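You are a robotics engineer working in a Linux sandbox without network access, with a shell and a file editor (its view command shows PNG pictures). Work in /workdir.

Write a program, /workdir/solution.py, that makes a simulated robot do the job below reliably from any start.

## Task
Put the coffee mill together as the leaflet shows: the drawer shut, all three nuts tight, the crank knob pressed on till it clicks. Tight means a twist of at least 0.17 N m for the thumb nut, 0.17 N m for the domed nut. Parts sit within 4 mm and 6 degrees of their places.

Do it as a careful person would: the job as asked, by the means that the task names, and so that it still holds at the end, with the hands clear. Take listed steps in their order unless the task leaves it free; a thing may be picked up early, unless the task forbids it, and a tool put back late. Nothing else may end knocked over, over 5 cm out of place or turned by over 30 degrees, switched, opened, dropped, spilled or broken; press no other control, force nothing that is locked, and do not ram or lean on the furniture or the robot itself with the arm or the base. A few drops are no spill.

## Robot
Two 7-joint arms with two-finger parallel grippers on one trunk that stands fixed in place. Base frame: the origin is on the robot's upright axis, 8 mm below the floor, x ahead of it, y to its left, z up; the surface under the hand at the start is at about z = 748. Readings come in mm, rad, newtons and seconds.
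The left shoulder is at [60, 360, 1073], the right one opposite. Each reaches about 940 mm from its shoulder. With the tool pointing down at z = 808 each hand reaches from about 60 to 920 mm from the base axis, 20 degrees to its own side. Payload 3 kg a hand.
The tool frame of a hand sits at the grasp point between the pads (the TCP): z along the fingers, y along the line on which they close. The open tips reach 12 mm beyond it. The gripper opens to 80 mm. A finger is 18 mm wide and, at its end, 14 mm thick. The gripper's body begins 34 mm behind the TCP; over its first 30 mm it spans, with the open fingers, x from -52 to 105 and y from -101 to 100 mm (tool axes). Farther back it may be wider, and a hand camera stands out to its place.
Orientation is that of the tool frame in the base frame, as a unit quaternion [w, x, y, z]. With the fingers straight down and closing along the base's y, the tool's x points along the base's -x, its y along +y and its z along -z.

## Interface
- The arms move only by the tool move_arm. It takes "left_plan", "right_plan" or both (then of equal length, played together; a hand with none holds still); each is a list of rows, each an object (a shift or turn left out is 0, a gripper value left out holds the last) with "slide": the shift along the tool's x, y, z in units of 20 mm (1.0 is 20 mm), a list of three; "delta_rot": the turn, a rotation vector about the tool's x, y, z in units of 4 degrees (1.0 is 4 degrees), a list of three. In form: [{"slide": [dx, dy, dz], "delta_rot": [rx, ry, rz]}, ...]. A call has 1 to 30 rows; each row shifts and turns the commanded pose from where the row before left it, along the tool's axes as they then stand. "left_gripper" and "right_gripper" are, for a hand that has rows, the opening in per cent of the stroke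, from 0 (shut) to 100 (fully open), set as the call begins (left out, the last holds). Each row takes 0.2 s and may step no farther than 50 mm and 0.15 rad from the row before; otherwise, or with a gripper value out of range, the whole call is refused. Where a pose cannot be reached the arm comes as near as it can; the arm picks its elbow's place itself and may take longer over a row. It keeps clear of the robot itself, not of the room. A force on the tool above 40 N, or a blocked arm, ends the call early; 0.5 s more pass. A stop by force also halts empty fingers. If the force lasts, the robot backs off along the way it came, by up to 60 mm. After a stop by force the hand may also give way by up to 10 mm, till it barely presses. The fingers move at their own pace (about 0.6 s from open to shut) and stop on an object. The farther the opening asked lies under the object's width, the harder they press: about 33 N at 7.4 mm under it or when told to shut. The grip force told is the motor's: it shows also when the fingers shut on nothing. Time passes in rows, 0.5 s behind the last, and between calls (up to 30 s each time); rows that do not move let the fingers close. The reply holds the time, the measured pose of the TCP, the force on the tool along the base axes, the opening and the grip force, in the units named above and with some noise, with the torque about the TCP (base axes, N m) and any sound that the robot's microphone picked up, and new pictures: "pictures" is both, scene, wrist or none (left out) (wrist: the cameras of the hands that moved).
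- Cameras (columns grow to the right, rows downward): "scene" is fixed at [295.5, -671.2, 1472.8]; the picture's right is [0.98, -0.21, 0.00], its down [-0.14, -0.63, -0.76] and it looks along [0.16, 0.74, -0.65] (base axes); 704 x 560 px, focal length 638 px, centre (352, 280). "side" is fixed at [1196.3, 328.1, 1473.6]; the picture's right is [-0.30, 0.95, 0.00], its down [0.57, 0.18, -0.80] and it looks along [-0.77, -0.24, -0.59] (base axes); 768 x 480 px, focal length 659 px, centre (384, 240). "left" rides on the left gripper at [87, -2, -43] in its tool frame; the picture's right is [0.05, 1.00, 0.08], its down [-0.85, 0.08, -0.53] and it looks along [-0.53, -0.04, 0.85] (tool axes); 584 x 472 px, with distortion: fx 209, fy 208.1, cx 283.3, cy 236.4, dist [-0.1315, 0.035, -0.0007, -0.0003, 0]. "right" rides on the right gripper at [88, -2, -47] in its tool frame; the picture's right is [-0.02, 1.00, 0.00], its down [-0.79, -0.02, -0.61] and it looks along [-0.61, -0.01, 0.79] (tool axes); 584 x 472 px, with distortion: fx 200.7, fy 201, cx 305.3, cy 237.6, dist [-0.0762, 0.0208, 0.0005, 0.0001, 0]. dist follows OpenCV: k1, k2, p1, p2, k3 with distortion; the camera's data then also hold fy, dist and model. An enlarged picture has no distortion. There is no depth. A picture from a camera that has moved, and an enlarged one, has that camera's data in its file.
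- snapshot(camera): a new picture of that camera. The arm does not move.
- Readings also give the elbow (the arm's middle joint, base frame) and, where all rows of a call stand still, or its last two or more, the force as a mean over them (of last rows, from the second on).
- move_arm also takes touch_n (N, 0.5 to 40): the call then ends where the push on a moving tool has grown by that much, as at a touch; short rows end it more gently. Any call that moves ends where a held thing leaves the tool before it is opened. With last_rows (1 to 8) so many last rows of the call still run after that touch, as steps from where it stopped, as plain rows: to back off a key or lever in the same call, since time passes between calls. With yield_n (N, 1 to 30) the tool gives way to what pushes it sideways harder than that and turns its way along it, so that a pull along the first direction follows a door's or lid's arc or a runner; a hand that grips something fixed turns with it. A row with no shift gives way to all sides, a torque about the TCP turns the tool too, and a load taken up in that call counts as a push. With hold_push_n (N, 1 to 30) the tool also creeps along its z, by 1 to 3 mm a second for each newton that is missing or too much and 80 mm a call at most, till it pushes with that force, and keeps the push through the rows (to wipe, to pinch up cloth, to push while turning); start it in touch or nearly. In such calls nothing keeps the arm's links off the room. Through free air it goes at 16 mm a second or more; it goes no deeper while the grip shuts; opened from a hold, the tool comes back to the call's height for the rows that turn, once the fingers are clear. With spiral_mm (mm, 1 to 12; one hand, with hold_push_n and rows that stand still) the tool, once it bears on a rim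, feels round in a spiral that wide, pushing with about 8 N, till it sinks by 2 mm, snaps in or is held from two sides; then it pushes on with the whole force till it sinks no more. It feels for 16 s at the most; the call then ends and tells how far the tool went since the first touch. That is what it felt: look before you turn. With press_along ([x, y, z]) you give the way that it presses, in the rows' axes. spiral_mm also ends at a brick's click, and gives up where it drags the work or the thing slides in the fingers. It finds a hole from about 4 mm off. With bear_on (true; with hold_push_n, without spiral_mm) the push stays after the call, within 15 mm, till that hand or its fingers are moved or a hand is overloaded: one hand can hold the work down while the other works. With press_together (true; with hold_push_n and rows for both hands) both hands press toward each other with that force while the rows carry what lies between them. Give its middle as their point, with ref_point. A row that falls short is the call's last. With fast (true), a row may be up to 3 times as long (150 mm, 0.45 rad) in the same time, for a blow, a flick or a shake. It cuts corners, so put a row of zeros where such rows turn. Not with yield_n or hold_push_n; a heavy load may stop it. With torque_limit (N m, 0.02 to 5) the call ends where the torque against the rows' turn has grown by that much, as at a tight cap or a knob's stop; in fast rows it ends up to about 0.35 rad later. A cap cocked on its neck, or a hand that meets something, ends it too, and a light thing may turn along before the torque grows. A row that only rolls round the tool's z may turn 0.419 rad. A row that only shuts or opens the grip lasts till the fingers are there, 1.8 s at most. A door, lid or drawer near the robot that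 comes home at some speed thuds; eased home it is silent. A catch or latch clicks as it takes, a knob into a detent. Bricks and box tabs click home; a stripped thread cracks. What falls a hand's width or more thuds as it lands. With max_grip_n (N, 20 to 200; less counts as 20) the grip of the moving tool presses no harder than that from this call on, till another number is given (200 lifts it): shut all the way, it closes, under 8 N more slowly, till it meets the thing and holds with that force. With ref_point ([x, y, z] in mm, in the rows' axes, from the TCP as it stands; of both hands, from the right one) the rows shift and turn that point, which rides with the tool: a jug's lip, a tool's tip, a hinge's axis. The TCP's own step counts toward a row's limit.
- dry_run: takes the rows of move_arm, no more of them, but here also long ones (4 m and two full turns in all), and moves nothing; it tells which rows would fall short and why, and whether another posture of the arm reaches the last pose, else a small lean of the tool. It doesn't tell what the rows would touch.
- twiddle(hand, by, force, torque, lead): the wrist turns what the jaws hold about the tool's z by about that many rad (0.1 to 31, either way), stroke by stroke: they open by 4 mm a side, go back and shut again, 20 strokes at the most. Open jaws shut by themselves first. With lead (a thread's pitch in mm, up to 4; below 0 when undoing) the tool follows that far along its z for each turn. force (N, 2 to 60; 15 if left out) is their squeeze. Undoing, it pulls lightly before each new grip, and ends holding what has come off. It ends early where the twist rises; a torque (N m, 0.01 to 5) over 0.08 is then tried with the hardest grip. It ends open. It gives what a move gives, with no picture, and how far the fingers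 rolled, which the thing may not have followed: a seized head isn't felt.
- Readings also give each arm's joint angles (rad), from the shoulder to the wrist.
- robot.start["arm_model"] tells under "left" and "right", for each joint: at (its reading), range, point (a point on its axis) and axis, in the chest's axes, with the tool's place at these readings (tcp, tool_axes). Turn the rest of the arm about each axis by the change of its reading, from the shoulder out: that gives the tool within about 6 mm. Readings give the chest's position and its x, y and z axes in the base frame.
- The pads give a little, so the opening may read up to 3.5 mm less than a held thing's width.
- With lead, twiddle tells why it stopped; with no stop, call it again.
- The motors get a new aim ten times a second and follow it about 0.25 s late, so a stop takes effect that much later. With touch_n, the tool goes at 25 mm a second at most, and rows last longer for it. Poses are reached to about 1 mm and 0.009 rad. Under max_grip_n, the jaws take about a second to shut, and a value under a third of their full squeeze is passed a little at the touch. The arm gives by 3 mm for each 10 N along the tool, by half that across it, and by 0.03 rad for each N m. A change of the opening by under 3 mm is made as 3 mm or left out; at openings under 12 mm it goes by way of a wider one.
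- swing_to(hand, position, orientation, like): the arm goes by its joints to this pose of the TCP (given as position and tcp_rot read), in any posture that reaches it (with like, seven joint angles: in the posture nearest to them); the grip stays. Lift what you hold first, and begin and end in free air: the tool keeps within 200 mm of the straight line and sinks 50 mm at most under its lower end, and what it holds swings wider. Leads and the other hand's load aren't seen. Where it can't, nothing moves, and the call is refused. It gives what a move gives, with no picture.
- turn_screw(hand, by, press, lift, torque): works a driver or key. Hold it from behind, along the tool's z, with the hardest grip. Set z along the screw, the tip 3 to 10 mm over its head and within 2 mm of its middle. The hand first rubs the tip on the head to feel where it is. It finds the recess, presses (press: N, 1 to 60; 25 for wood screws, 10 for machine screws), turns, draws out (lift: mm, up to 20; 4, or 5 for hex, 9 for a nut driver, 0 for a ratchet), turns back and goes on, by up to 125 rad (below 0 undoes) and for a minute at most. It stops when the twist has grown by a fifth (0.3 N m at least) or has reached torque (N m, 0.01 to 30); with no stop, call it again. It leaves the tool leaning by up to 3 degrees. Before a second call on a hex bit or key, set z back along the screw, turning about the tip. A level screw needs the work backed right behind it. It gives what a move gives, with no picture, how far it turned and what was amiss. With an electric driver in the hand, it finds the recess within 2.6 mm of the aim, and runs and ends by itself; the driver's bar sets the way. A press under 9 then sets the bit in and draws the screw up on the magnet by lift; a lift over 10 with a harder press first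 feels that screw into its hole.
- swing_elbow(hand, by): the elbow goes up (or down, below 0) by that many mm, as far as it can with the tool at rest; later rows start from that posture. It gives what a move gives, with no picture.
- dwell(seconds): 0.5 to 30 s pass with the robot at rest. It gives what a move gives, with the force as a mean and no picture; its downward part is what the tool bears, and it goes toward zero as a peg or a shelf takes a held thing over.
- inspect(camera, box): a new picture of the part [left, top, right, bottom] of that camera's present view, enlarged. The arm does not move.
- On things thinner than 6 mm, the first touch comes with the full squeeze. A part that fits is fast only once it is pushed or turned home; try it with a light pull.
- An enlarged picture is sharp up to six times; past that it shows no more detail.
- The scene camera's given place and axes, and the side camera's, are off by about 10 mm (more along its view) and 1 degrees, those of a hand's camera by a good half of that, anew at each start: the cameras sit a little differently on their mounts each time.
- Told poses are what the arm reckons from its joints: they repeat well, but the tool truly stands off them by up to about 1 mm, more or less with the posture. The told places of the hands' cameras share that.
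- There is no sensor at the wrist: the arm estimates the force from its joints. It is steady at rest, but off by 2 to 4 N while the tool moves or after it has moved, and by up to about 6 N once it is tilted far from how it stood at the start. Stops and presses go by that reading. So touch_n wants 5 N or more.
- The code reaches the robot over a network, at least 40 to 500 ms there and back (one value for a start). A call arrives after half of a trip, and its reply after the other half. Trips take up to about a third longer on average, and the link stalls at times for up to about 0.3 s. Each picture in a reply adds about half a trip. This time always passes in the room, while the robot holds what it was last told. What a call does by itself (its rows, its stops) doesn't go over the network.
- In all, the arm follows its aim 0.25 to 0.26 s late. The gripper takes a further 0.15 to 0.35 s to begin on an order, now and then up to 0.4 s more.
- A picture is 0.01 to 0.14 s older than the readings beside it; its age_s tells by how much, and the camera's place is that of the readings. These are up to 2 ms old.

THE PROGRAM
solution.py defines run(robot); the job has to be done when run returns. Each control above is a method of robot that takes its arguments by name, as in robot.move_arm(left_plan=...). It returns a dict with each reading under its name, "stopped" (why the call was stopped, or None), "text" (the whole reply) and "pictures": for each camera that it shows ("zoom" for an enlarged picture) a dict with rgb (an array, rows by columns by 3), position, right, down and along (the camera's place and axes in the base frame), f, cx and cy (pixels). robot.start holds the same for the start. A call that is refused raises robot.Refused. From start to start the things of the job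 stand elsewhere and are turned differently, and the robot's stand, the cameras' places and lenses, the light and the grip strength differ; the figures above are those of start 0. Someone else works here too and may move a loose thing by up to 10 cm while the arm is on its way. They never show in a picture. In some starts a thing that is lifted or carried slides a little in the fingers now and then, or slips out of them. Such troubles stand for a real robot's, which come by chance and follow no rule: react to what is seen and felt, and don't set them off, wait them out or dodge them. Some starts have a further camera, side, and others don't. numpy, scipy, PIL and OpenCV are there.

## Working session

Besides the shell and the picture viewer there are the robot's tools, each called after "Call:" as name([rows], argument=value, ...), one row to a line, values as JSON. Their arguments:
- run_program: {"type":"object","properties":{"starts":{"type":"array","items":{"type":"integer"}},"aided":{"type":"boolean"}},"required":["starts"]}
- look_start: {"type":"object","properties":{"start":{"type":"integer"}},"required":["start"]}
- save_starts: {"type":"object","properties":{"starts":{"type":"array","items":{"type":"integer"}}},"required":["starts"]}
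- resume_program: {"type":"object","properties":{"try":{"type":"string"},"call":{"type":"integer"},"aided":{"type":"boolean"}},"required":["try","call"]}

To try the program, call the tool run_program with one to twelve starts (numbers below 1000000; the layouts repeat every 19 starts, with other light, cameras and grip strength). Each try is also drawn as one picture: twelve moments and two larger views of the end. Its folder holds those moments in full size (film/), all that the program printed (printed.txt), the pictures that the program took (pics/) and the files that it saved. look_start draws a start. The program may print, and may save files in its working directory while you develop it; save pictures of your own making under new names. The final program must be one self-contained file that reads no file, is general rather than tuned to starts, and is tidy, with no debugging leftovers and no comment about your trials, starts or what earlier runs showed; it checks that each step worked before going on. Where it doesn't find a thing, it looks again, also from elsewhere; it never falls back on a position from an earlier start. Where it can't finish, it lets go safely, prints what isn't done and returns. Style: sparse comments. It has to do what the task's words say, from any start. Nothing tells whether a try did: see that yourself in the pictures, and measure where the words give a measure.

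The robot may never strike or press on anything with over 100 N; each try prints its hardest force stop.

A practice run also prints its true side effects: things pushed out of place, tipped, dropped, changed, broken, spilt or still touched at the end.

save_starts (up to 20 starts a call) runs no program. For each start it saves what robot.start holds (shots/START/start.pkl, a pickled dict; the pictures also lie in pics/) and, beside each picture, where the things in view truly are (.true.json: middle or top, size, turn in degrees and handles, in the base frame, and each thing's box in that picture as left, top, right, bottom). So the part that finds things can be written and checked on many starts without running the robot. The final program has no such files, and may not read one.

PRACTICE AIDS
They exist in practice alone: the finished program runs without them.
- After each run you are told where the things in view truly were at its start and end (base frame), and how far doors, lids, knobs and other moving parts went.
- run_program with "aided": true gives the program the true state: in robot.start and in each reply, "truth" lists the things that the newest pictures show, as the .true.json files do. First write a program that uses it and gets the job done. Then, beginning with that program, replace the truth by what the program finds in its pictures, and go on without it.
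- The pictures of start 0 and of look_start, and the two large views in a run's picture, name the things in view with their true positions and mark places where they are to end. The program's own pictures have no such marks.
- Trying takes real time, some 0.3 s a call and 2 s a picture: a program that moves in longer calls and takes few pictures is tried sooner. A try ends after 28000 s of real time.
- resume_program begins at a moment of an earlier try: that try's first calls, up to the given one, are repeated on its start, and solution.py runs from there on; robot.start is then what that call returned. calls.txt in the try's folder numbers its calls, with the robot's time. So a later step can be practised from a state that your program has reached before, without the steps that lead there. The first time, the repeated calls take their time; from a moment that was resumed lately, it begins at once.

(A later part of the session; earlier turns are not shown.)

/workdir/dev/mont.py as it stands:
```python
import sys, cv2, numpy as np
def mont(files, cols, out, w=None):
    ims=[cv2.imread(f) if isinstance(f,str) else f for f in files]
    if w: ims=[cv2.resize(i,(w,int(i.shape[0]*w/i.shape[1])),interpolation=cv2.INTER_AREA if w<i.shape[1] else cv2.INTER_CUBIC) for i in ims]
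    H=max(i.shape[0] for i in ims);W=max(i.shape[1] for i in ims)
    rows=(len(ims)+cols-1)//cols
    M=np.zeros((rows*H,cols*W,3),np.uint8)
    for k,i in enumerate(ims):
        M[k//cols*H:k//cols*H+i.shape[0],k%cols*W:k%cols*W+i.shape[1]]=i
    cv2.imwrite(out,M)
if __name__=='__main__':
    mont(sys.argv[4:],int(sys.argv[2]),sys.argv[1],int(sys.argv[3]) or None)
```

```bash
cd /workdir && cat src/b_vision.py src/c_parts.py
```

```text
# ---------------------------------------------------------------- pictures

class View:
    """An undistorted picture and the pose of its camera."""

    def __init__(self, picture, mount=None, blockers=()):
        self.rgb = np.asarray(picture['rgb'])
        self.f, self.centre = picture['f'], np.array([picture['cx'], picture['cy']]) - 0.5
        self.told = camera_pose(picture)
        self.T = self.told if mount is None else self.told @ mount
        self.size = np.array(self.rgb.shape[1::-1])
        self.blockers = list(blockers)
        self._slopes = None

    @property
    def eye(self):
        return self.T[:3, 3]

    def project(self, points, T=None):
        T = self.T if T is None else T
        X = (points - T[:3, 3]) @ T[:3, :3]
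        return self.centre + self.f * X[..., :2] / np.maximum(X[..., 2:], 1.0)

    def rays(self, pixels):
        d = (np.asarray(pixels, float) - self.centre) / self.f
        return np.concatenate([d, np.ones_like(d[..., :1])], -1) @ self.T[:3, :3].T

    def on_level(self, pixels, z):
        d = self.rays(pixels)
        return self.eye + d * (z - self.eye[2]) / np.minimum(d[..., 2:], -1e-3)

    def inside(self, pixels, margin=3):
        return ((pixels > margin) & (pixels < self.size - 1 - margin)).all(-1)

    def per_mm(self, point):
        return self.f / max((point - self.eye) @ self.T[:3, 2], 1.0)

    def slope(self, pixels, normals):
        """Colour change across the given directions, and the local brightness."""
        if self._slopes is None:
            image = cv2.GaussianBlur(self.rgb.astype(np.float32), (0, 0), 1.0)
            self._slopes = [cv2.Sobel(image, -1, 1, 0, scale=1 / 8), cv2.Sobel(image, -1, 0, 1, scale=1 / 8),
                            cv2.GaussianBlur(image.mean(2), (0, 0), 5.0) + 25.0]
        gx, gy, level = (sample(image, pixels) for image in self._slopes)
        g = gx * normals[..., :1].astype(np.float32) + gy * normals[..., 1:].astype(np.float32)
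        return np.sqrt((g * g).sum(-1)), level


def camera_pose(picture):
    u, _, vt = np.linalg.svd(np.array([picture['right'], picture['down'], picture['along']], float).T)
    return pose(picture['position'], u @ vt)


def sample(image, pixels):
    flat = np.asarray(pixels, np.float32).reshape(-1, 2)
    grid = np.zeros((len(flat) // 1024 + 1, 1024, 2), np.float32)
    grid.reshape(-1, 2)[:len(flat)] = flat
    out = cv2.remap(image, grid, None, cv2.INTER_LINEAR, borderMode=cv2.BORDER_REPLICATE)
    return out.reshape(-1, *image.shape[2:])[:len(flat)].reshape(*pixels.shape[:-1], *image.shape[2:])


def hidden(points, eye, solids):
    """Which points lie behind one of the solids, given as (mesh, pose)."""
    d = points - eye
    reach = norm(d, axis=1)
    d = (d / reach[:, None]).astype(np.float32)
    out = np.zeros(len(points), bool)
    for mesh, T in solids:
        a, b, c = (apply(T, mesh.V) - eye)[mesh.F].transpose(1, 0, 2)
        n = np.cross(b - a, c - a)
        level = (n * a).sum(1)
        front = level < 0
        a, b, c, n, level = a[front], b[front], c[front], n[front], level[front]
        within = np.ones((len(d), len(a)), bool)
        for p, q in ((a, b), (b, c), (c, a)):
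            within &= d @ unit(np.cross(q, p)).T.astype(np.float32) > -1e-7
        i, j = np.nonzero(within)
        depth = level[j] / np.minimum((d[i] * n[j]).sum(1), -1e-9)
        out[i[(depth > 0) & (depth < reach[i] - 0.4)]] = True
    return out


def outline(mesh, T, view, others=(), spacing=4.0, most=500):
    """Points on the edges of a mesh that show in a view, and their directions, in the mesh's frame."""
    pairs, n1, n2, sharp = mesh.edges()
    sight = apply(inv(T), view.eye) - mesh.V[pairs[:, 0]]
    f1, f2 = (n1 * sight).sum(1) > 0, (n2 * sight).sum(1) > 0
    pairs = pairs[(f1 != f2) | (sharp & f1)]
    ends = view.project(apply(T, mesh.V))[pairs]
    run = np.r_[0, np.cumsum(np.minimum(norm(ends[:, 1] - ends[:, 0], axis=1), 3000))]
    at = np.arange(spacing / 2, run[-1], spacing)
    k = np.searchsorted(run, at) - 1
    part = ((at - run[k]) / (run[k + 1] - run[k]))[:, None]
    a, b = mesh.V[pairs[k, 0]], mesh.V[pairs[k, 1]]
    points = a + part * (b - a)
    world = apply(T, points)
    keep = np.flatnonzero(view.inside(view.project(world)))
    keep = keep[::len(keep) // (2 * most) + 1]
    keep = keep[~hidden(world[keep], view.eye, [(mesh, T), *others])]
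    outline.last = pairs[k][keep], part[keep]  #DEV
    return points[keep], unit(b - a)[keep]


def edge_normals(view, points, directions):
    pixels = view.project(points)
    t = unit(view.project(points + 0.1 * directions) - pixels)
    return pixels, np.stack([-t[..., 1], t[..., 0]], -1)


def saturate(contrast):
    return contrast ** 2 / (contrast ** 2 + 0.035 ** 2)


class Match:
    """The picture's edges near the outline of a mesh: up to four for each outline point."""

    def __init__(self, mesh, T, view, others, reach):
        self.view = view
        self.points, directions = outline(mesh, T, view, others)
        self.source = outline.last  #DEV
        self.pixels, self.normals = edge_normals(view, apply(T, self.points), directions @ T[:3, :3].T)
        steps = np.arange(-np.ceil(reach) - 2, np.ceil(reach) + 2.1, 0.5)
        n = self.normals[:, None]
        line = self.pixels[:, None] + n * steps[:, None]
        along = n[..., ::-1] * [1.5, -1.5]
        g, level = np.mean([view.slope(line + k * along, n) for k in (-1, 0, 1)], 0)
        lo, mid, hi = g[:, :-2], g[:, 1:-1], g[:, 2:]
        contrast = np.where((mid > lo) & (mid >= hi) & view.inside(line[:, 1:-1], 1), mid / level[:, 1:-1], 0)
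        place = steps[1:-1] + 0.25 * (hi - lo) / np.maximum(2 * mid - lo - hi, 1e-6) * (contrast > 0)
        best = np.argsort(-contrast, axis=1)[:, :4]
        self.offsets = np.take_along_axis(place, best, 1)
        contrast = np.take_along_axis(contrast, best, 1)
        self.strength = saturate(contrast) * np.sqrt(contrast / (contrast[:, :1] + 1e-6))

    def across(self, pixels):
        return ((pixels - self.pixels) * self.normals).sum(1)

    def pull(self, at, sigma):
        gap = self.offsets - at[:, None]
        w = self.strength * np.exp(-0.5 * (gap / sigma) ** 2)
        total = w.sum(1)
        return (w * gap).sum(1) / (total + 1e-9), total / (total + 0.25)


def settle(matches, place, x, prior, sigmas):
    """Moves the parameters x so that the outlines, at place(x) across their edges, meet the picture's edges."""
    for sigma in sigmas:
        at = place(x)
        flat = np.concatenate(at)
        J = np.array([(np.concatenate(place(x + 1e-2 * e)) - flat) / 1e-2 for e in np.eye(len(x))]).T
        splits = np.cumsum([len(a) for a in at])[:-1]
        dx = np.zeros(len(x))
        for _ in range(6):
            pulls = [m.pull(a, sigma) for m, a in zip(matches, np.split(flat + J @ dx, splits))]
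            gap, w = (np.concatenate(v) for v in zip(*pulls))
            JW = J.T * w / (3 * sigma) ** 2
            dx += np.linalg.solve(JW @ J + np.diag(prior ** -2.0), JW @ gap - (x + dx) / prior ** 2)
        x = x + dx
    return x


def fit(mesh, T, views, prior, reach, others=(), axes=None):
    """The pose near T at which a mesh meets the edges in the views, and the share of its outline found there.

    prior: how far it may be off, as shifts (mm) and turns (degrees) along the given axes.
    reach: how far from its outline edges are sought at first (mm).
    """
    axes = np.eye(3) if axes is None else axes[:3, :3]
    x, prior = np.zeros(6), np.maximum(np.asarray(prior, float), 1e-3)
    reach = max(reach * np.mean([v.per_mm(apply(T, mesh.V.mean(0))) for v in views]), 4.0)

    def posed(x):
        return nudge(T, np.r_[axes @ x[:3], axes @ x[3:]])

    def place(x):
        return [m.across(m.view.project(apply(posed(x), m.points))) for m in matches]

    for r in np.geomspace(reach, 3.0, 2 + int(np.log2(reach / 3.0) * 1.3)):
        matches = [Match(mesh, posed(x), v, [*others, *v.blockers], r) for v in views]
        x = settle(matches, place, x, prior, [r / 2, r / 3.2])
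    found = np.concatenate([m.pull(a, 1.2)[1] for m, a in zip(matches, place(x))])
    quality = found.sum() / (len(found) + 10)
    trace_fit(mesh, T, posed(x), views, others, quality)  #DEV
    return posed(x), quality


# ---------------------------------------------------------------- the mill (nominal mm; each start has its own scale)

CASE_TOP, CASE_FRONT, CASE_FLOOR = 95.0, 56.9, 11.6
STUD_X, STUD_SHOULDER, STUD_TOP = 59.1, 143.0, 162.0
LID_KNOB_Y, CRANK_PIN_X = 30.45, 85.9


def segment(r, y, z, n=25):
    a = np.linspace(np.arcsin(y / r), np.pi - np.arcsin(y / r), n)
    return np.c_[r * np.cos(a), r * np.sin(a), np.full(n, z)]


def cog(z):
    a = np.radians(np.arange(12)[:, None] * 30 + np.array([-9.0, -5.5, 5.5, 9.0])).ravel()
    r = np.tile([19.05, 17.65, 17.65, 19.05], 12)
    return np.c_[r * np.cos(a), r * np.sin(a), np.full(48, z)]


def case_mesh():
    def face(a, z0, z1, y):
        return np.array([[a, y, z1], [a, y, z0], [-a, y, z0], [-a, y, z1]])

    stud = lathe((5.24, CASE_TOP), (5.24, STUD_SHOULDER), (2.85, STUD_SHOULDER), (2.85, 160.5), (1.9, STUD_TOP), n=20)
    walls = loft([face(40.66, 11.42, 53.46, 48), face(40.66, 11.42, 53.46, -CASE_FRONT),
                  face(64.5, 11.41, 84.25, -CASE_FRONT), face(64.5, 11.41, 84.25, CASE_FRONT)])
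    return (block(-73.8, 73.8, -66.3, 66.3, 0.9, 11.4) + walls + holed_plate(72.2, 62.65, 23.4, 84.25, CASE_TOP)
            + block(-23.85, 23.85, -CASE_FRONT - 0.1, -CASE_FRONT, 63.6, 76.6)
            + stud.moved(shift(STUD_X)) + stud.moved(shift(-STUD_X)))


def part_meshes():
    hole = lathe((3.43, -0.02), (3.43, 7.27), n=24)
    return {
        'case': case_mesh(),
        'drawer': loft([oblong(-39.9, 39.9, 0, 101, 0), oblong(-39.9, 39.9, 0, 101, 41.2),
                        oblong(-37.2, 37.2, 2, 97.4, 41.2), oblong(-37.2, 37.2, 2, 97.4, 3)])
        + block(-45, 45, -7.8, 0, 0.6, 46)
        + lathe((4.1, 7.8), (4.1, 19.5), (9.55, 19.5), (9.55, 27.6), n=24).moved(shift(z=23.8) @ turn(EX, 90)),
        'ring': lathe((22.88, 0.2), (22.88, 21.4), (26.7, 21.4), (26.7, 31.8), (17.9, 31.8), (17.9, 0.2), closed=True),
        'spindle': lathe((2.4, 0), (2.4, 7.3), (15.3, 7.3), (15.3, 13.5), (6.5, 41.3), (4.73, 41.3), (4.73, 110.6), n=24)
        + block(-3.15, 3.15, -3.15, 3.15, 110.6, 128.6) + lathe((2.83, 128.6), (2.83, 138.5), (1.85, 140), n=20),
        'hopper': lathe((30.47, 0.5), (30.47, 13.5), (49.5, 38.45), (49.5, 47.5), (46.6, 47.5), (46.6, 39.5),
                        (25.86, 11.2), (27.2, 10.6), (27.2, 0.5), closed=True, n=60),
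        'bridge': block(-70.45, 70.45, -10.4, 10.4, 0, 7.25) + lathe((5.2, -0.02), (5.2, 7.27), n=24)
        + hole.moved(shift(STUD_X)) + hole.moved(shift(-STUD_X)),
        'thumb nut': lathe((7.5, 0), (7.5, 2.8), (11.72, 2.8), (11.72, 12.1), (3.2, 12.1), (3.2, 0), closed=True),
        'lid': loft([segment(45.55, 12.35, 0), segment(45.55, 12.35, 6.05)])
        + loft([segment(50.8, 11.6, 6.05), segment(50.8, 11.6, 8.45)])
        + lathe((4.66, 8.45), (4.66, 11.3), (6.65, 13.3), (6.65, 22.3), (5.15, 23.8), n=24).moved(shift(y=LID_KNOB_Y)),
        'sleeve': lathe((8.6, 0), (8.6, 12.65), (5.5, 12.65), (5.2, 0), closed=True),
        'setting ring': loft([cog(0), cog(7.4)]) + block(-3.5, 3.5, -3.5, 3.5, -0.02, 7.42),
        'crank': block(-10.32, 10.32, -10.32, 10.32, 0, 10.6) + block(-3.62, 3.62, -3.62, 3.62, -0.02, 10.62)
        + block(10.32, 93.3, -6.55, 6.55, 0.9, 6.4)
        + lathe((3.8, 6.4), (3.8, 23.7), (2.8, 24.7), n=20).moved(shift(CRANK_PIN_X)),
        'domed nut': lathe((7.47, 0), (7.47, 3.15), (10.9, 3.15), (10.9, 12.25), (7.5, 12.65), (7.5, 15.15),
                           (3.65, 18.55)),
        'knob': lathe((4.6, 12), (4.6, 0), (10.43, 0), (10.43, 17.73))
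        + lathe((10.5, 17.73), (15.07, 23.7), (15.07, 34.2), (12.7, 37.55), (6.2, 39.9)),
    }
```

```bash
cd /workdir && cat src/d_arm.py dev/trace.py dev/exp1.py dev/steps.py
```

```text
# ---------------------------------------------------------------- arms

DOWN = pose(R=np.diag([-1.0, 1.0, -1.0]))
TIP = 12.0
STILL = {'slide': [0.0, 0.0, 0.0]}


class Trouble(Exception):
    """A step did not work."""


def hand_boxes(width):
    """The hand as boxes (x0, x1, y0, y1, z0, z1) in the tool frame."""
    w = width / 2
    finger = np.array([[-5.5, 5.5, w, w + 13.8, 9, TIP], [-8.8, 8.8, w, w + 14.2, -5, 9.5],
                       [-9.5, 9.5, w + 7, w + 22, -12, -5], [-10, 10, w + 12, w + 29, -19, -12],
                       [-10.5, 10.5, w + 15, w + 36, -35, -19]])
    other = finger[:, [0, 1, 3, 2, 4, 5]] * [1, 1, -1, -1, 1, 1]
    body = [[-21, 21, -102, 102, -56, -34], [-27, 27, -103, 103, -76, -56], [-33, 33, -112, 112, -130, -76],
            [-53, -20, -19, 19, -90, -36], [70, 110, -20, 18, -82, -38], [30, 80, -9, 7, -104, -62],
            [-62, 62, -85, 85, -165, -110], [-55, 55, -55, 55, -260, -165]]
    return np.vstack([finger, other, body])


def pads_mesh(width):
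    w = width / 2
    return block(-8.7, 8.7, w, w + 9.4, -5.3, 10) + block(-8.7, 8.7, -w - 9.4, -w, -5.3, 10)


def hand_mesh(width):
    """What the hand hides from its own camera, with a little to spare."""
    w = width / 2 - 0.25
    finger = (loft([oblong(-11, 11, w + 17, w + 42, -36), oblong(-11, 11, w + 19, w + 39, -24),
                    oblong(-9.5, 9.5, w + 7, w + 17, -5)]) + block(-9.2, 9.2, w, w + 15, -5.8, 11))
    return finger + finger.moved(turn(EZ, 180)) + block(-19, 22, -104, 104, -100, -32.5)


def tool_pose(p, yaw, lean=(0.0, 0.0, 0.0)):
    return pose(p, rot(lean)) @ turn(EZ, yaw) @ DOWN


def lean_and_yaw(T):
    down = -T[:3, 2]
    lean = unit(np.cross(EZ, down)) * np.radians(angle(EZ, down))
    return lean, yaw_of(pose(R=rot(-lean)) @ T @ DOWN)


def between(A, B, step, step_turn=0.13):
    """Poses along the straight way from A (left out) to B."""
    d, r = B[:3, 3] - A[:3, 3], rotvec(B[:3, :3] @ A[:3, :3].T)
    n = int(max(1, np.ceil(norm(d) / step), np.ceil(norm(r) / step_turn)))
    return [pose(A[:3, 3] + d * t, rot(r * t) @ A[:3, :3]) for t in np.arange(1, n + 1) / n]


class Arm:
    def __init__(self, robot, side):
        self.robot, self.side = robot, side
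        self.sign = 1 if side == 'left' else -1
        model = robot.start['arm_model'][side]
        self.chest = pose(robot.start['chest position'], np.array(robot.start['chest axes']).T)
        self.q_at, self.limits = np.array(model['at']), np.array(model['range'])
        self.pivots, self.axes = np.array(model['point']), unit(np.array(model['axis']))
        self.tool_at = pose(model['tcp'], np.array(model['tool_axes']).T)
        self.shoulder = apply(self.chest, self.pivots[0])
        self.read(robot.start)
        self.aim = self.T
        self.lens = robot.start['pictures'].get(side) or robot.snapshot(camera=side)['pictures'][side]
        self.bracket = inv(self.T) @ camera_pose(self.lens)
        self.mount = np.eye(4)
        self.load = None
        self.hold = None

    def read(self, reply):
        w, x, y, z = reply[self.side + '_tcp_rot']
        self.T = pose(reply[self.side + '_position'], Rotation.from_quat([x, y, z, w]).as_matrix())
        self.q = np.array(reply[self.side + '_joint angles'])
        self.force = np.array(reply[self.side + '_ft_force'])
        self.torque = np.array(reply[self.side + '_torque'])
        self.width = reply[self.side + '_grip_width']
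        self.squeeze = reply[self.side + '_finger_force']
        self.stopped, self.text = reply['stopped'], reply['text']
        trace_reply(self, reply)  #DEV

    @property
    def camera(self):
        """The camera's pose in the tool frame."""
        return self.bracket @ self.mount

    def chain(self, q):
        T, pivots, axes = self.chest, [], []
        for pivot, axis, a in zip(self.pivots, self.axes, q - self.q_at):
            pivots.append(apply(T, pivot))
            axes.append(T[:3, :3] @ axis)
            R = rot(axis * a)
            T = T @ pose(pivot - R @ pivot, R)
        return T @ self.tool_at, np.array(pivots), np.array(axes)

    def bearing(self, p):
        return np.degrees(np.arctan2(p[1] - self.shoulder[1], p[0] - self.shoulder[0]))

    def easy_yaw(self, p):
        """The hand's yaw at p with the last joint in the middle of its range."""
        return self.bearing(p) + self.sign * np.degrees(self.limits[6].mean())

    def twist(self, T):
        return wrap(lean_and_yaw(T)[1] - self.easy_yaw(apply(T, [0, 0, -200])))

    def posture(self, T):
        """Joint angles, elbow up and well inside their ranges, that reach T; None if there are none."""
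        span = norm(apply(T, [0, 0, -207]) - self.shoulder)
        if not 270 < span < 800 or abs(self.twist(T)) > 155:
            return None
        q = np.array([-self.sign * self.bearing(T[:3, 3]), 0.4, 0, 1.9, 0, 0.85,
                      self.limits[6].mean() + self.sign * np.radians(self.twist(T))])
        ease = np.array([1, 1, 0.25, 1, 1, 1, 1])
        for _ in range(25):
            at, pivots, axes = self.chain(q)
            error = np.r_[(T[:3, 3] - at[:3, 3]) / 300, cv2.Rodrigues(T[:3, :3] @ at[:3, :3].T)[0].ravel()]
            if norm(error) < 3e-3:
                spare = np.minimum(q - self.limits[:, 0], self.limits[:, 1] - q)
                return q if (spare > [0.15, 0.1, 0.15, 0.12, 0.2, 0.2, 0.3]).all() and q[3] > 0.75 else None
            J = np.vstack([np.cross(axes, at[:3, 3] - pivots).T / 300, axes.T]) * ease
            step = ease * (J.T @ np.linalg.solve(J @ J.T + 2e-3 * np.eye(6), error))
            q = q + step * min(1.0, 0.5 / np.abs(step).max())
        return None

    def rows(self, rows, grip=None, **options):
        if grip is not None:
            options[self.side + '_gripper'] = float(np.clip(grip / 0.8, 0, 100))
        self.read(self.robot.move_arm(**{self.side + '_plan': rows}, **options))

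    def follow(self, poses, rest=1, **options):
        """Moves through the poses; tells whether it got to the end without a stop."""
        rows = []
        for T in poses:
            step = inv(self.aim) @ T
            rows.append({'slide': (step[:3, 3] / 20).tolist(), 'delta_rot': (np.degrees(rotvec(step)) / 4).tolist()})
            self.aim = T
        rows += [STILL] * rest
        for k in range(0, len(rows), 30):
            self.rows(rows[k:k + 30], **options)
            if self.stopped:
                self.aim = self.T
                return False
        return True

    def move(self, T, step=30.0, **options):
        return self.follow(between(self.aim, T, step), **options)

    def miss(self, T):
        return norm(T[:3, 3] - self.T[:3, 3]), np.degrees(norm(rotvec(inv(T) @ self.T)))

    def home_in(self, T, within=0.3, point=(0, 0, 0), tries=5):
        """Small corrections in free air, till a point that rides with the tool is where T puts it."""
        for _ in range(tries):
            if norm(apply(T, point) - apply(self.T, point)) < within and self.miss(T)[1] < 1.2 * within:
                break
            self.aim = self.T
            self.move(T)

    def touch(self, T, force=6.0, step=1.0):
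        """Moves toward T; tells whether it met something on the way."""
        return not self.move(T, step, touch_n=force)

    def grip(self, width, force=200):
        self.rows([STILL] * 2, grip=width, max_grip_n=force)

    def look(self, points):
        """An enlarged picture from the hand's camera that takes in the points."""
        lens = self.lens
        size = np.array(lens['rgb'].shape[1::-1])
        X = apply(inv(self.T @ self.camera), points)
        X = np.c_[np.clip(X[:, :2] / np.maximum(X[:, 2:], 1.0), -1.6, 1.6), np.ones(len(X))]
        K = np.array([[lens['f'], 0, lens['cx']], [0, lens.get('fy', lens['f']), lens['cy']], [0, 0, 1]])
        pixels = cv2.projectPoints(X, np.zeros(3), np.zeros(3), K, np.array(lens.get('dist', [0.0] * 5), float))[0][:, 0]
        lo, hi = np.clip([pixels.min(0), pixels.max(0)], 0, size)
        half = size / 2 * np.clip(((hi - lo) / size).max(), 1 / 6, 1)
        middle = np.clip((lo + hi) / 2, half, size - half)
        box = [int(round(v)) for v in (*(middle - half), *(middle + half))]
        reply = self.robot.inspect(camera=self.side, box=box)
        trace_picture(self, reply)  #DEV
        return View(reply['pictures']['zoom'], self.mount, [(hand_mesh(self.width), self.T)])


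import pickle, os, time
TR = dict(n=0, truth={}, pics=[], draw=True)
np.set_printoptions(precision=2, suppress=True, linewidth=200)
def draw(view, solids, others=(), gam=0.6, cols=((255, 0, 0), (0, 200, 0), (255, 0, 255), (0, 0, 255)), im=None):
    if im is None: im = np.ascontiguousarray((255 * (view.rgb[..., ::-1] / 255.) ** gam).astype(np.uint8))
    for i, (m, T) in enumerate(solids):
        P, _ = outline(m, T, view, list(others) + view.blockers, spacing=4, most=2000)
        for u in view.project(apply(T, P)): cv2.circle(im, tuple((u * 16).round().astype(int)), 9, cols[i % len(cols)], -1, cv2.LINE_AA, 4)
    return im
def trace_fit(mesh, T0, T, views, others, q):
    if not TR['draw']: return
    os.makedirs('fit', exist_ok=True)
    for v in views[-2:]:
        im = np.ascontiguousarray(draw(v, [(mesh, T)], others)[::-1, ::-1]); TR['n'] += 1
        cv2.putText(im, f"{TR['n']} q{q:.2f} {T[:3,3]-T0[:3,3]} {np.degrees(rotvec(T[:3,:3]@T0[:3,:3].T))}", (4, 16), 0, .5, (0, 0, 255), 1, cv2.LINE_AA)
        cv2.imwrite(f"fit/{TR['n']:03d}.jpg", im)
def trace_reply(arm, r):
    extra = [l for l in r['text'].split('\n') if l and not l.startswith(('left_', 'right_', 'chest', 't:', 'truth', 'left joints allow', 'right joints allow')) and 'changed by as much as was asked' not in l]
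    if extra: print('   >', r['t'], arm.side, ' | '.join(extra)[:400])
def trace_picture(arm, r):
    for t in r.get('truth') or []: TR['truth'].setdefault(t['name'], []).append(t)
    TR['last'] = r.get('truth')
def ps(T): return f"{T[:3,3]} yaw {yaw_of(T):.1f} tilt {angle(T[:3,2],EZ):.1f}"

def run(robot):
    fresh='arm_model' in robot.start and robot.start['t']<1
    st0=pickle.load(open('/workdir/shots/0/start.pkl','rb'))
    robot.start.setdefault('arm_model',st0['arm_model'])
    L,R=Arm(robot,'left'),Arm(robot,'right'); ME=part_meshes()
    M=pickle.load(open('/workdir/dev/case0.pkl','rb'))[2]; L.mount,R.mount=M['left'],M['right']
    Z=748.05; TT=lambda x,y,a=0,z=Z: shift(x,y,z)@turn(EZ,a)
    S=dict(case=TT(517.7,129.2,-87.3),done=[],step=0)
    if not fresh: S=pickle.load(open(RESUME,'rb'))
    def asm():
        m=ME['case']
        for k,T in S['done']: m=m+ME[k].moved(T)
        return m
    def box(k,T,m=8):
        lo,hi=ME[k].V.min(0)-m,ME[k].V.max(0)+m
        return apply(T,block(lo[0],hi[0],lo[1],hi[1],lo[2]+m,hi[2]-m).V)
    def travel(A,T,h=1000,grip=None):
        a=A.aim=A.T; h=max(h,a[2,3],T[2,3]); l0,y0=lean_and_yaw(a); l1,y1=lean_and_yaw(T)
        y0=A.easy_yaw(apply(a,[0,0,-200]))+A.twist(a); y1=A.easy_yaw(apply(T,[0,0,-200]))+A.twist(T)
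        p0,p1=np.r_[a[:2,3],h],np.r_[T[:2,3],h]
        n=int(max(1,norm(p1-p0)/35,(abs(y1-y0)+np.degrees(norm(l1-l0)))/7))+1
        P=between(a,pose(p0,a),25)+[tool_pose(p0+(p1-p0)*t,y0+(y1-y0)*t,l0+(l1-l0)*t) for t in np.arange(1,n+1)/n]+between(pose(p1,T),T,20)
        if A.posture(T) is None: print('NO POSTURE',ps(T),A.twist(T))
        A.follow(P,grip=grip)
        if A.miss(T)[0]>3: print('MISS',A.miss(T),A.q)
    def park(A): travel(A,tool_pose([330,480*A.sign,1100],0))
    def pick(A,k,T,G,w,force=200):
        g=T@G; travel(A,shift(z=35)@g,grip=w)
        T,q=fit(ME[k],T,[A.look(box(k,T))],[1,1,.2,0,0,1],1.5); g=T@G
        A.move(shift(z=15)@g,10); A.home_in(shift(z=15)@g); A.move(g,4); A.home_in(g)
        A.grip(0,force); H=inv(A.T)@T; print('pick',k,round(q,2),A.width,A.squeeze,A.miss(g)); f0=A.force
        A.move(shift(z=25)@A.aim,8,max_grip_n=200)
        T2,q=fit(ME[k],A.T@H,[A.look(box(k,A.T@H))],[.5,.5,.5,2,2,2],2,axes=A.T); print(' inhand',ps(inv(A.T@H)@T2),round(q,2),A.width,A.force-f0)
        return inv(A.T)@T2
    def mate(A,k,H,goal,depth,carry,w,way=EZ,over=2,release=True,force=7,err=(0,0,0)):
        up=lambda d: S['case']@pose(way*d+err)@goal@inv(H)
        travel(A,up(depth+8),carry)
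        v=A.look(np.vstack([box(k,A.T@H),box(k,S['case']@goal,25)]))
        T2,q=fit(ME[k],A.T@H,[v],[.2,.2,.2,1,1,1],1,[(asm(),S['case'])],axes=A.T); print(' inhand',ps(inv(A.T@H)@T2),round(q,2),A.width); H=inv(A.T)@T2
        C,q=fit(asm(),S['case'],[v],[1,1,.3,0,0,.3],1.5,[(ME[k],T2)]); print(' case',ps(inv(S['case'])@C),round(q,2)); S['case']=C
        A.move(up(depth+2),4); A.home_in(up(depth+2),.25,H[:3,3]); print(' hover',ps(inv(C@goal)@A.T@H),A.force)
        hit=A.touch(up(max(depth-6,-over)),force) or A.touch(up(-over),force,2)
        print('mate',k,hit,ps(inv(C@goal)@A.T@H),A.force)
        if release: letgo(A,k,goal,w)
        return H
    def letgo(A,k,goal,w):
        A.grip(w); A.aim=A.T; A.move(A.T@shift(z=-45),10)
        C=S['case']; v=A.look(box(k,C@goal,20))
        T2,q=fit(ME[k],C@goal,[v],[1,1,3,2,2,5],3,[(asm(),C)]); print(' seated',ps(inv(C@goal)@T2),round(q,2))
        for t in TR['last'] or []:
            if k in t['name']: print('   ',t['name'],t['centre'],t['yaw'],t['tilt'],t['foot_top_z'])
        S['done'].append((k,goal))
    def G(x,y,z,yaw,pitch=0,roll=0): return shift(x,y,z)@turn(EZ,yaw)@turn(EX,roll)@turn(EY,pitch)@DOWN
    exec(open('/workdir/dev/steps.py').read(),{**globals(),**locals()})
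def s0():
    park(R)
    T=TT(379.2,459.7,56.3); H=pick(L,'drawer',T,G(0,-23.5,23.8,90,-15)@shift(z=-3.4),34)
    goal=shift(0,-CASE_FRONT,CASE_FLOOR+.4)
    mate(L,'drawer',H,goal,101,1000,34,way=-EY)
def s0():
    park(R)
    T=TT(379.2,459.7,56.3); g=G(0,-23.5,23.8,90,-15)@shift(z=-3.4); g1=G(0,-23.5,23.8,-90,0)@shift(z=-3.4)
    H=pick(L,'drawer',T,g1,34); T=TT(330,480,-90); travel(L,shift(z=15)@T@inv(H),830); L.touch(shift(z=-3)@T@inv(H)); L.grip(34); L.move(shift(z=40)@L.aim)
    H=pick(L,'drawer',T,g,34)
    goal=shift(0,-CASE_FRONT,CASE_FLOOR+.4)
    mate(L,'drawer',H,goal,101,870,34,way=-EY)
def s1():
    H=pick(L,'ring',TT(494,494,-87),G(0,0,29,87),68); mate(L,'ring',H,shift(z=73.6),21.4,980,62)
def s2():
    H=pick(L,'spindle',TT(473.5,356.8,-105),G(0,0,123,90),24); mate(L,'spindle',H,shift(z=53),52.5,1060,24,over=6)
def s3():
    H=pick(L,'hopper',TT(331,233.7,-87),G(0,48,47,0,45)@shift(z=-3.4),12); mate(L,'hopper',H,shift(z=95),11,1030,14)
def s4():
    park(L)
    H=pick(R,'bridge',TT(585.9,-109,-116.3,761.1),G(27,0,12,0),36); mate(R,'bridge',H,shift(z=143),50,1000,32)
for i,f in enumerate([s0,s1,s2,s3,s4]):
    if i>=S['step']:
        f(); S['step']=i+1; pickle.dump(S,open(f'state{i+1}.pkl','wb')); print('== step',i+1,robot.dwell(seconds=.5)['t'])
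```

```bash
cd /workdir && cut -c1-260 runs/007_start0/printed.txt | grep -v "^   > [0-9.]* [a-z]* stops so far[^|]*$" | head -90; ls runs/007_start0 runs/007_start0/film
```

```text
NO POSTURE [ 330. -480. 1100.] yaw 180.0 tilt 180.0 -21.02777601542161
NO POSTURE [398.75 446.66 810.25] yaw 146.3 tilt 180.0 -3.0299208545452245
pick drawer 0.57 17.7 32.7 (np.float64(1.007337287526418), np.float64(0.37487274180920116))
 inhand [0.21 0.4  0.26] yaw 0.3 tilt 0.7 0.43 17.7 [-0.5 -0.4 -1.8]
NO POSTURE [306.38 479.46 789.48] yaw 0.0 tilt 179.5 -160.90034543628255
   > 29.3 left left hand out of reach, approached as far as the arm can: row 22 (row 22: the arm would meet the robot's body; short by 5.0 mm and 0.122 rad)
MISS (np.float64(41.064470608768254), np.float64(15.977596012090267)) [ 0.49 -0.23 -1.19  3.03 -0.84  0.29 -2.73]
NO POSTURE [305.62 480.   810.13] yaw 180.0 tilt 165.0 13.276545063203741
   > 44.4 left left hand out of reach, approached as far as the arm can: row 1 (row 1: the arm would meet the robot's body; short by 0.0 mm and 0.105 rad)
MISS (np.float64(189.16792546152007), np.float64(14.532577785753015)) [ 0.39 -1.63 -1.04  3.03 -1.12  1.45  0.05]
   > 45.8 left left hand out of reach, approached as far as the arm can: row 1 (row 1: the arm would meet the robot's body; short by 7.0 mm and 0.0 rad)
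   > 46.8 left left hand out of reach, approached as far as the arm can: row 1 (row 1: the arm would meet the robot's body; short by 30.0 mm and 0.035 rad)
   > 47.8 left left hand out of reach, approached as far as the arm can: row 1 (row 1: the arm would meet the robot's body; short by 30.0 mm and 0.035 rad)
   > 48.7 left left hand out of reach, approached as far as the arm can: row 1 (row 1: the arm would meet the robot's body; short by 30.0 mm and 0.035 rad)
   > 49.7 left left hand out of reach, approached as far as the arm can: row 1 (row 1: the arm would meet the robot's body; short by 30.0 mm and 0.035 rad)
   > 50.7 left left hand out of reach, approached as far as the arm can: row 1 (row 1: the arm would meet the robot's body; short by 30.0 mm and 0.035 rad)
   > 51.7 left left hand out of reach, approached as far as the arm can: row 1 (row 1: the arm would meet the robot's body; short by 4.0 mm and 0.0 rad)
   > 52.7 left left hand out of reach, approached as far as the arm can: row 1 (row 1: the arm would meet the robot's body; short by 28.0 mm and 0.035 rad)
   > 53.6 left left hand out of reach, approached as far as the arm can: row 1 (row 1: the arm would meet the robot's body; short by 28.0 mm and 0.035 rad)
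   > 54.5 left left hand out of reach, approached as far as the arm can: row 1 (row 1: the arm would meet the robot's body; short by 28.0 mm and 0.035 rad)
   > 55.5 left left hand out of reach, approached as far as the arm can: row 1 (row 1: the arm would meet the robot's body; short by 28.0 mm and 0.035 rad)
   > 56.5 left left hand out of reach, approached as far as the arm can: row 1 (row 1: the arm would meet the robot's body; short by 28.0 mm and 0.035 rad)
pick drawer 0.27 0.0 25.5 (np.float64(224.15593604905916), np.float64(14.467782993170376))
 inhand [-0.3  -0.14 -0.08] yaw -0.7 tilt 1.5 0.26 0.0 [ 0.8 -0.9  0.1]
NO POSTURE [ 334.61  117.25 1011.84] yaw 168.5 tilt 167.4 80.88521654451097
 inhand [-0.04  0.01  0.01] yaw 1.1 tilt 0.3 0.18 0.0
 case [-0.29  0.19 -0.12] yaw -0.0 tilt 0.0 0.65
 hover [  -0.23 -105.1    -0.34] yaw -0.3 tilt 0.5 [-1.5 -2.6  0.3]
mate drawer False [1.   1.36 0.66] yaw -0.3 tilt 0.5 [-0.9 -0.8 -2. ]
 seated [ 0.37 -0.41 -0.77] yaw 0.1 tilt 1.9 0.4
    grounds drawer [371.0, 500.0, 771.0] -74.0 0 [748.0, 795.0]
== step 1 91.2
NO POSTURE [494.   494.   812.05] yaw 180.0 tilt 180.0 27.857503174352843
pick ring 0.7 52.5 33.1 (np.float64(0.7651211273320135), np.float64(0.4815171473973215))
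 inhand [ 0.83  0.03 -0.26] yaw 0.5 tilt 0.2 0.69 52.5 [ 1.1  1.3 -3.5]
NO POSTURE [517.7  129.86 880.74] yaw 179.5 tilt 179.4 71.05842631427285
 inhand [-0.34  0.14  0.14] yaw 0.0 tilt 0.3 0.71 52.2
 case [ 0.24 -0.03 -0.57] yaw -0.0 tilt 0.0 0.69
   > 126.3 left stops so far: 1, the hardest at 40 N | stopped in row 2 (left hand): the force on the tool passed its limit at 40 N (the readings are from after the stop); the commanded pose is now the measured one
   > 129.6 left stops so far: 2, the hardest at 40 N | stopped in row 2 (left hand): the force on the tool passed its limit at 40 N (the readings are from after the stop); the commanded pose is now the measured one
 hover [-0.59 -0.1  24.86] yaw -0.2 tilt 0.2 [ 0.1 -1.   0.1]
mate ring True [-0.53 -0.16 24.76] yaw -0.1 tilt 0.1 [-0.6 -0.3 -1.6]
   > 133.2 left stops so far: 3, the hardest at 90 N | stopped in row 2 (left hand): the force on the tool passed its limit at 90 N (the readings are from after the stop); the commanded pose is now the measured one
 seated [-1.62 -1.94  0.71] yaw 0.6 tilt 0.5 0.74
    burr ring [516.0, 131.0, 839.0] -24.0 0 [822.0, 855.0]
    setting ring [647.0, 134.0, 752.0] -1.0 0 [748.0, 756.0]
== step 2 136.9
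pick spindle 0.68 6.4 33.1 (np.float64(1.0178668863283098), np.float64(0.1727709711694152))
 inhand [ 0.13  0.15 -0.17] yaw 0.4 tilt 0.5 0.65 6.4 [ 1.1 -1.5 -3.9]
NO POSTURE [519.56 129.71 983.44] yaw -177.7 tilt 179.4 73.86301137903615
 inhand [-0.19  0.08 -0.04] yaw -0.0 tilt 0.3 0.71 6.4
 case [-1.39  0.16 -0.02] yaw 0.1 tilt 0.0 0.48
 hover [-1.11  0.45 54.64] yaw 0.4 tilt 0.3 [ 0.  -1.6 -2.1]
mate spindle True [-0.77  0.13 47.64] yaw 0.4 tilt 0.4 [ 0.1 -2.4 -0.7]
 seated [-0.46 -0.48 -0.35] yaw 0.7 tilt 0.9 0.32
    burr spindle [494.0, 128.0, 874.0] 94.0 23 [803.0, 944.0]
    spindle holder [489.0, 286.0, 759.0] -61.0 0 [748.0, 771.0]
== step 3 181.6
NO POSTURE [379.06 233.81 832.45] yaw 93.0 tilt 135.0 -2.675861455177426
   > 192.7 left stops so far: 4, the hardest at 90 N | stopped in row 2 (left hand): the force on the tool passed its limit at 50 N (the readings are from after the stop); the commanded pose is now the measured one
   > 193.8 left stops so far: 5, the hardest at 90 N | stopped in row 2 (left hand): the force on the tool passed its limit at 48 N (the readings are from after the stop); the commanded pose is now the measured one
   > 195.0 left stops so far: 6, the hardest at 90 N | stopped in row 2 (left hand): the force on the tool passed its limit at 49 N (the readings are from after the stop); the commanded pose is now the measured one
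   > 196.2 left stops so far: 7, the hardest at 90 N | stopped in row 2 (left hand): the force on the tool passed its limit at 45 N (the readings are from after the stop); the commanded pose is now the measured one
   > 197.3 left stops so far: 8, the hardest at 90 N | stopped in row 2 (left hand): the force on the tool passed its limit at 50 N (the readings are from after the stop); the commanded pose is now the measured one
   > 199.1 left stops so far: 9, the hardest at 90 N | stopped in row 6 (left hand): the force on the tool passed its limit at 50 N (the readings are from after the stop); the commanded pose is now the measured one
   > 200.1 left stops so far: 10, the hardest at 90 N | stopped in row 2 (left hand): the force on the tool passed its limit at 53 N (the readings are from after the stop); the commanded pose is now the measured one
   > 201.2 left stops so far: 11, the hardest at 90 N | stopped in row 2 (left hand): the force on the tool passed its limit at 65 N (the readings are from after the stop); the commanded pose is now the measured one
   > 202.3 left stops so far: 12, the hardest at 90 N | stopped in row 2 (left hand): the force on the tool passed its limit at 53 N (the readings are from after the stop); the commanded pose is now the measured one
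   > 203.3 left stops so far: 13, the hardest at 90 N | stopped in row 2 (left hand): the force on the tool passed its limit at 48 N (the readings are from after the stop); the commanded pose is now the measured one
   > 204.4 left stops so far: 14, the hardest at 90 N | stopped in row 2 (left hand): the force on the tool passed its limit at 64 N (the readings are from after the stop); the commanded pose is now the measured one
pick hopper 0.72 0.0 22.8 (np.float64(20.398821848283042), np.float64(5.305793835647332))
 inhand [ 0.21  0.12 -0.08] yaw -0.3 tilt 0.4 0.31 0.0 [-0.6 -1.1 -0.1]
NO POSTURE [573.21 133.66 929.65] yaw 99.3 tilt 136.1 -2.9170546197871374
 inhand [ 0.1   0.07 -0.01] yaw 0.0 tilt 0.2 0.26 0.0
 case [-0.06 -0.44  0.01] yaw 0.0 tilt 0.0 0.32
 hover [ 0.07 -0.08 13.  ] yaw 0.2 tilt 0.1 [-0.2 -1.3 -1.5]
mate hopper False [-0.02  0.12 -2.6 ] yaw 0.2 tilt 0.1 [-0.2 -2.1 -1.7]
 seated [ 0.34 -0.33  0.49] yaw -0.0 tilt 1.1 0.22
    bean hopper [331.0, 234.0, 771.0] -78.0 0 [748.0, 795.0]
== step 4 227.3
NO POSTURE [ 330.  480. 1100.] yaw 180.0 tilt 180.0 21.06320790880659
NO POSTURE [ 573.94 -133.21  808.1 ] yaw 63.7 tilt 180.0 174.901994163339
   > 257.1 right stops so far: 15, the hardest at 90 N | stopped in row 2 (right hand): the force on the tool passed its limit at 40 N (the readings are from after the stop); the commanded pose is now the measured one
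pick bridge 0.76 20.6 32.9 (np.float64(0.5907587346086395), np.float64(0.6985079184383676))
 inhand [-0.29  0.51  0.06] yaw 0.4 tilt 0.6 0.76 20.6 [ 0.1  1.  -0.6]
NO POSTURE [518.49 103.58 960.46] yaw 92.3 tilt 178.8 -178.2445887177039
   > 277.6 right right hand out of reach, approached as far as the arm can: row 22 (row 22: joint 1, 7 at its end (1 is at the shoulder); short by 5.0 mm and 0.087 rad) | stops so far: 15, the hardest at 90 N
MISS (np.float64(51.68243086976263), np.float64(40.46998510370887)) [ 2.85 -0.78 -1.84  1.77 -0.82  1.23  2.07]
 inhand [-0.61 -0.14 -0.31] yaw -0.6 tilt 0.1 0.75 20.6
 case [ 0.5  -0.69 -0.01] yaw 0.1 tilt 0.0 0.31
runs/007_start0:
calls.txt
film
film.png
fit
pics
printed.txt
solution.py
state1.pkl
state2.pkl
state3.pkl
state4.pkl
state5.pkl

runs/007_start0/film:
00_0s.png
01_22s.png
02_43s.png
03_60s.png
04_81s.png
05_103s.png
06_130s.png
07_152s.png
08_178s.png
09_213s.png
10_254s.png
11_294s.png
```

```bash
cd /workdir && ls runs/007_start0/fit | wc -l; python3 dev/mont.py v/a.png 3 584 runs/007_start0/fit/0{08,10,12,13,16,17}.jpg
```

```text
27
```

View /workdir/v/a.png

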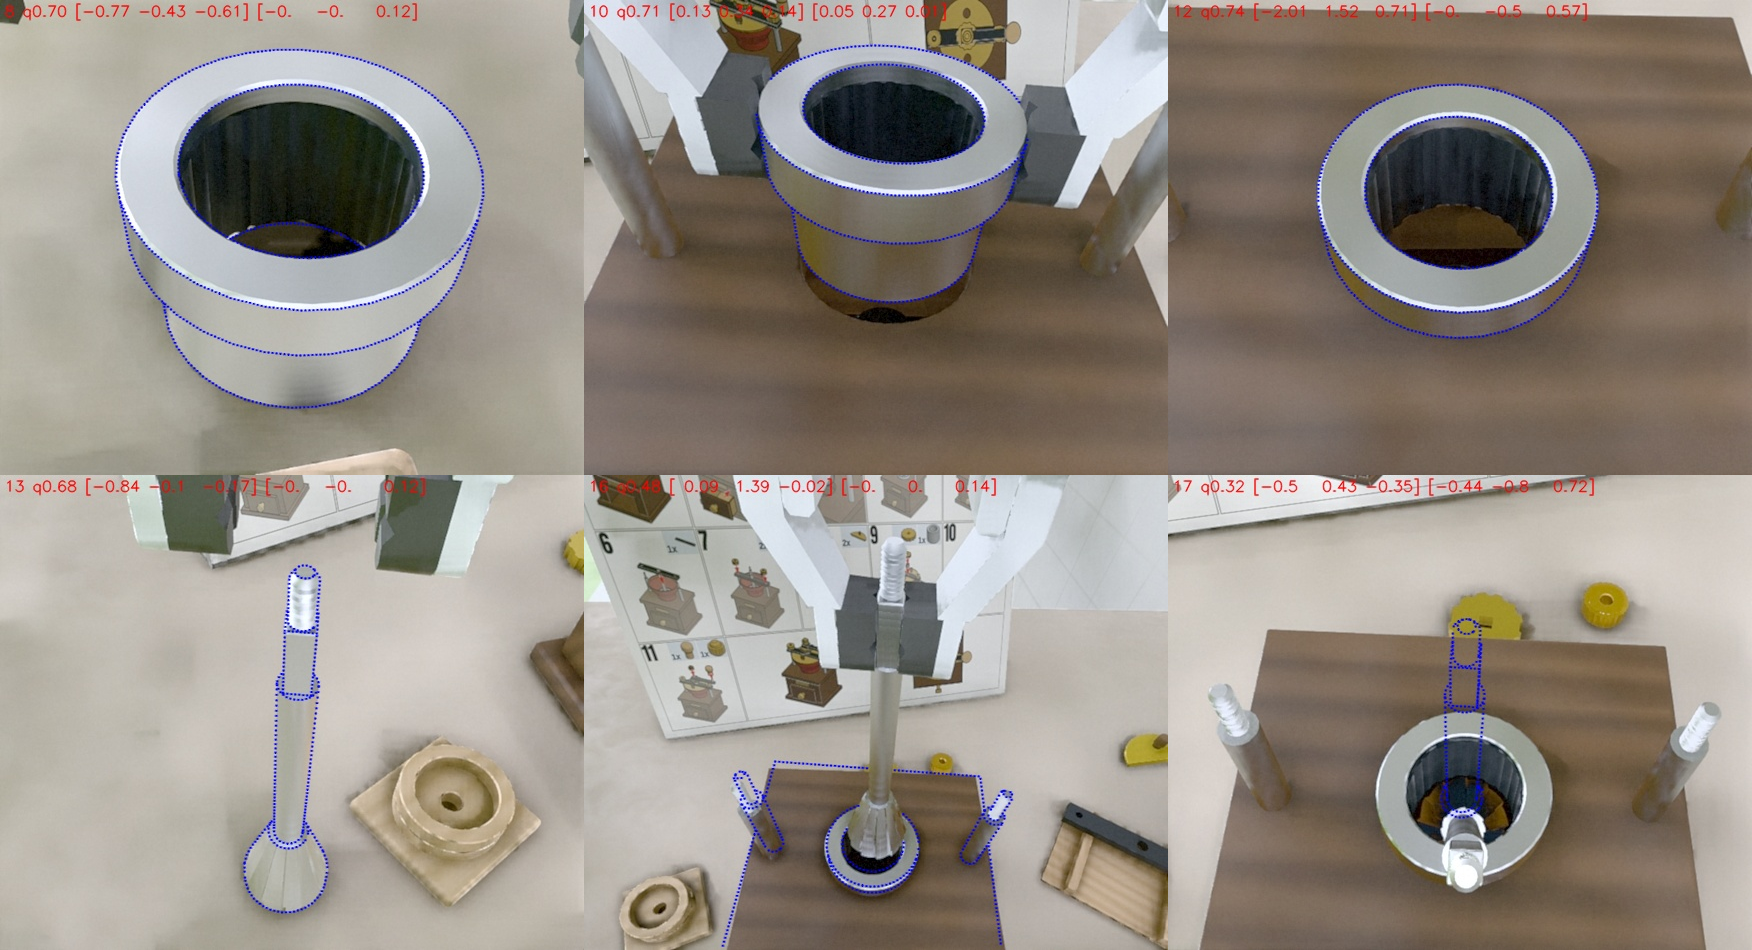

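View /workdir/runs/007_start0/film.png

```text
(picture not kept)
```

```bash
cd /workdir && head -5 runs/007_start0/calls.txt | cut -c1-200; tail -2 runs/007_start0/calls.txt | cut -c1-200; python3 -c "
import pickle,numpy as np
np.set_printoptions(precision=3,suppress=True)
s=pickle.load(open('shots/0/start.pkl','rb'))
print(s.keys())
for k in ('left','right'):
  m=s['arm_model'][k]
  for a in m: print(k,a,np.array(m[a]).round(2).tolist())
print(s['text'][-900:])
"; sed -n '/pick bridge/,$p' runs/007_start0/printed.txt | cut -c1-250 | tail -12
```

```text
1 3.7 s move_arm
2 9.8 s move_arm
3 10.1 s inspect
4 11.8 s move_arm
5 12.9 s move_arm
174 292.4 s inspect
175 293.9 s dwell
dict_keys(['stopped', 'text', 't', 'left_position', 'left_tcp_rot', 'left_ft_force', 'left_torque', 'left_grip_width', 'left_finger_force', 'left_joint angles', 'left_elbow', 'right_position', 'right_tcp_rot', 'right_ft_force', 'right_torque', 'right_grip_width', 'right_finger_force', 'right_joint angles', 'right_elbow', 'chest position', 'chest axes', 'pictures', 'arm_model'])
left at [0.07, -0.54, 0.08, 2.46, 0.04, 1.23, 0.12]
left range [[-2.86, 2.86], [-1.73, 1.73], [-2.86, 2.86], [0.1, 3.04], [-2.86, 2.86], [-0.58, 3.12], [-3.65, 2.08]]
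left point [[60.0, 360.0, 0.0], [60.0, 360.0, 0.0], [-103.1, 371.6, 270.4], [-33.3, 360.3, 313.0], [352.6, 309.4, 260.8], [352.6, 309.4, 260.8], [440.0, 298.6, 153.8]]
left axis [[0.0, 0.0, -1.0], [0.07, 1.0, 0.0], [0.52, -0.04, -0.86], [0.14, 0.99, 0.04], [-0.93, 0.11, 0.34], [0.12, 0.99, -0.0], [0.0, 0.0, 1.0]]
   > 282.3 right right hand out of reach, approached as far as the arm can: row 1 (row 1: joint 1, 7 at its end (1 is at the shoulder); short by 9.0 mm and 0.105 rad) | stops so far: 15, the hardest at 90 N
   > 283.2 right right hand out of reach, approached as far as the arm can: row 1 (row 1: joint 1, 7 at its end (1 is at the shoulder); short by 9.0 mm and 0.105 rad) | stops so far: 15, the hardest at 90 N
   > 284.2 right right hand out of reach, approached as far as the arm can: row 1 (row 1: joint 1, 7 at its end (1 is at the shoulder); short by 9.0 mm and 0.105 rad) | stops so far: 15, the hardest at 90 N
 hover [ 37.92 -13.29  92.2 ] yaw 38.1 tilt 0.2 [-1.4  1.  -1.7]
   > 287.1 right stops so far: 15, the hardest at 90 N
   > 288.8 right right hand out of reach, approached as far as the arm can: row 5 (row 5: joint 1, 7 at its end (1 is at the shoulder); short by 4.0 mm and 0.0 rad) | stops so far: 15, the hardest at 90 N
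mate bridge False [ 40.56 -13.03  77.64] yaw 38.5 tilt 0.4 [-3.9  1.  -0.2]
   > 290.2 right stops so far: 15, the hardest at 90 N
   > 292.2 right stops so far: 15, the hardest at 90 N
 seated [ 0.21 -0.35 -2.42] yaw -1.2 tilt 0.2 0.32
    bridge bar [577.0, 133.0, 847.0] -45.0 180 [843.0, 851.0]
== step 5 293.9Traceback (most recent call last):
  File "<string>", line 8, in <module>
    for a in m: print(k,a,np.array(m[a]).round(2).tolist())
                          ~~~~~~~~~~~~~~~~~~~~^^^
numpy._core._exceptions._UFuncOutputCastingError: Cannot cast ufunc 'multiply' output from dtype('float64') to dtype('bool') with casting rule 'same_kind'
```

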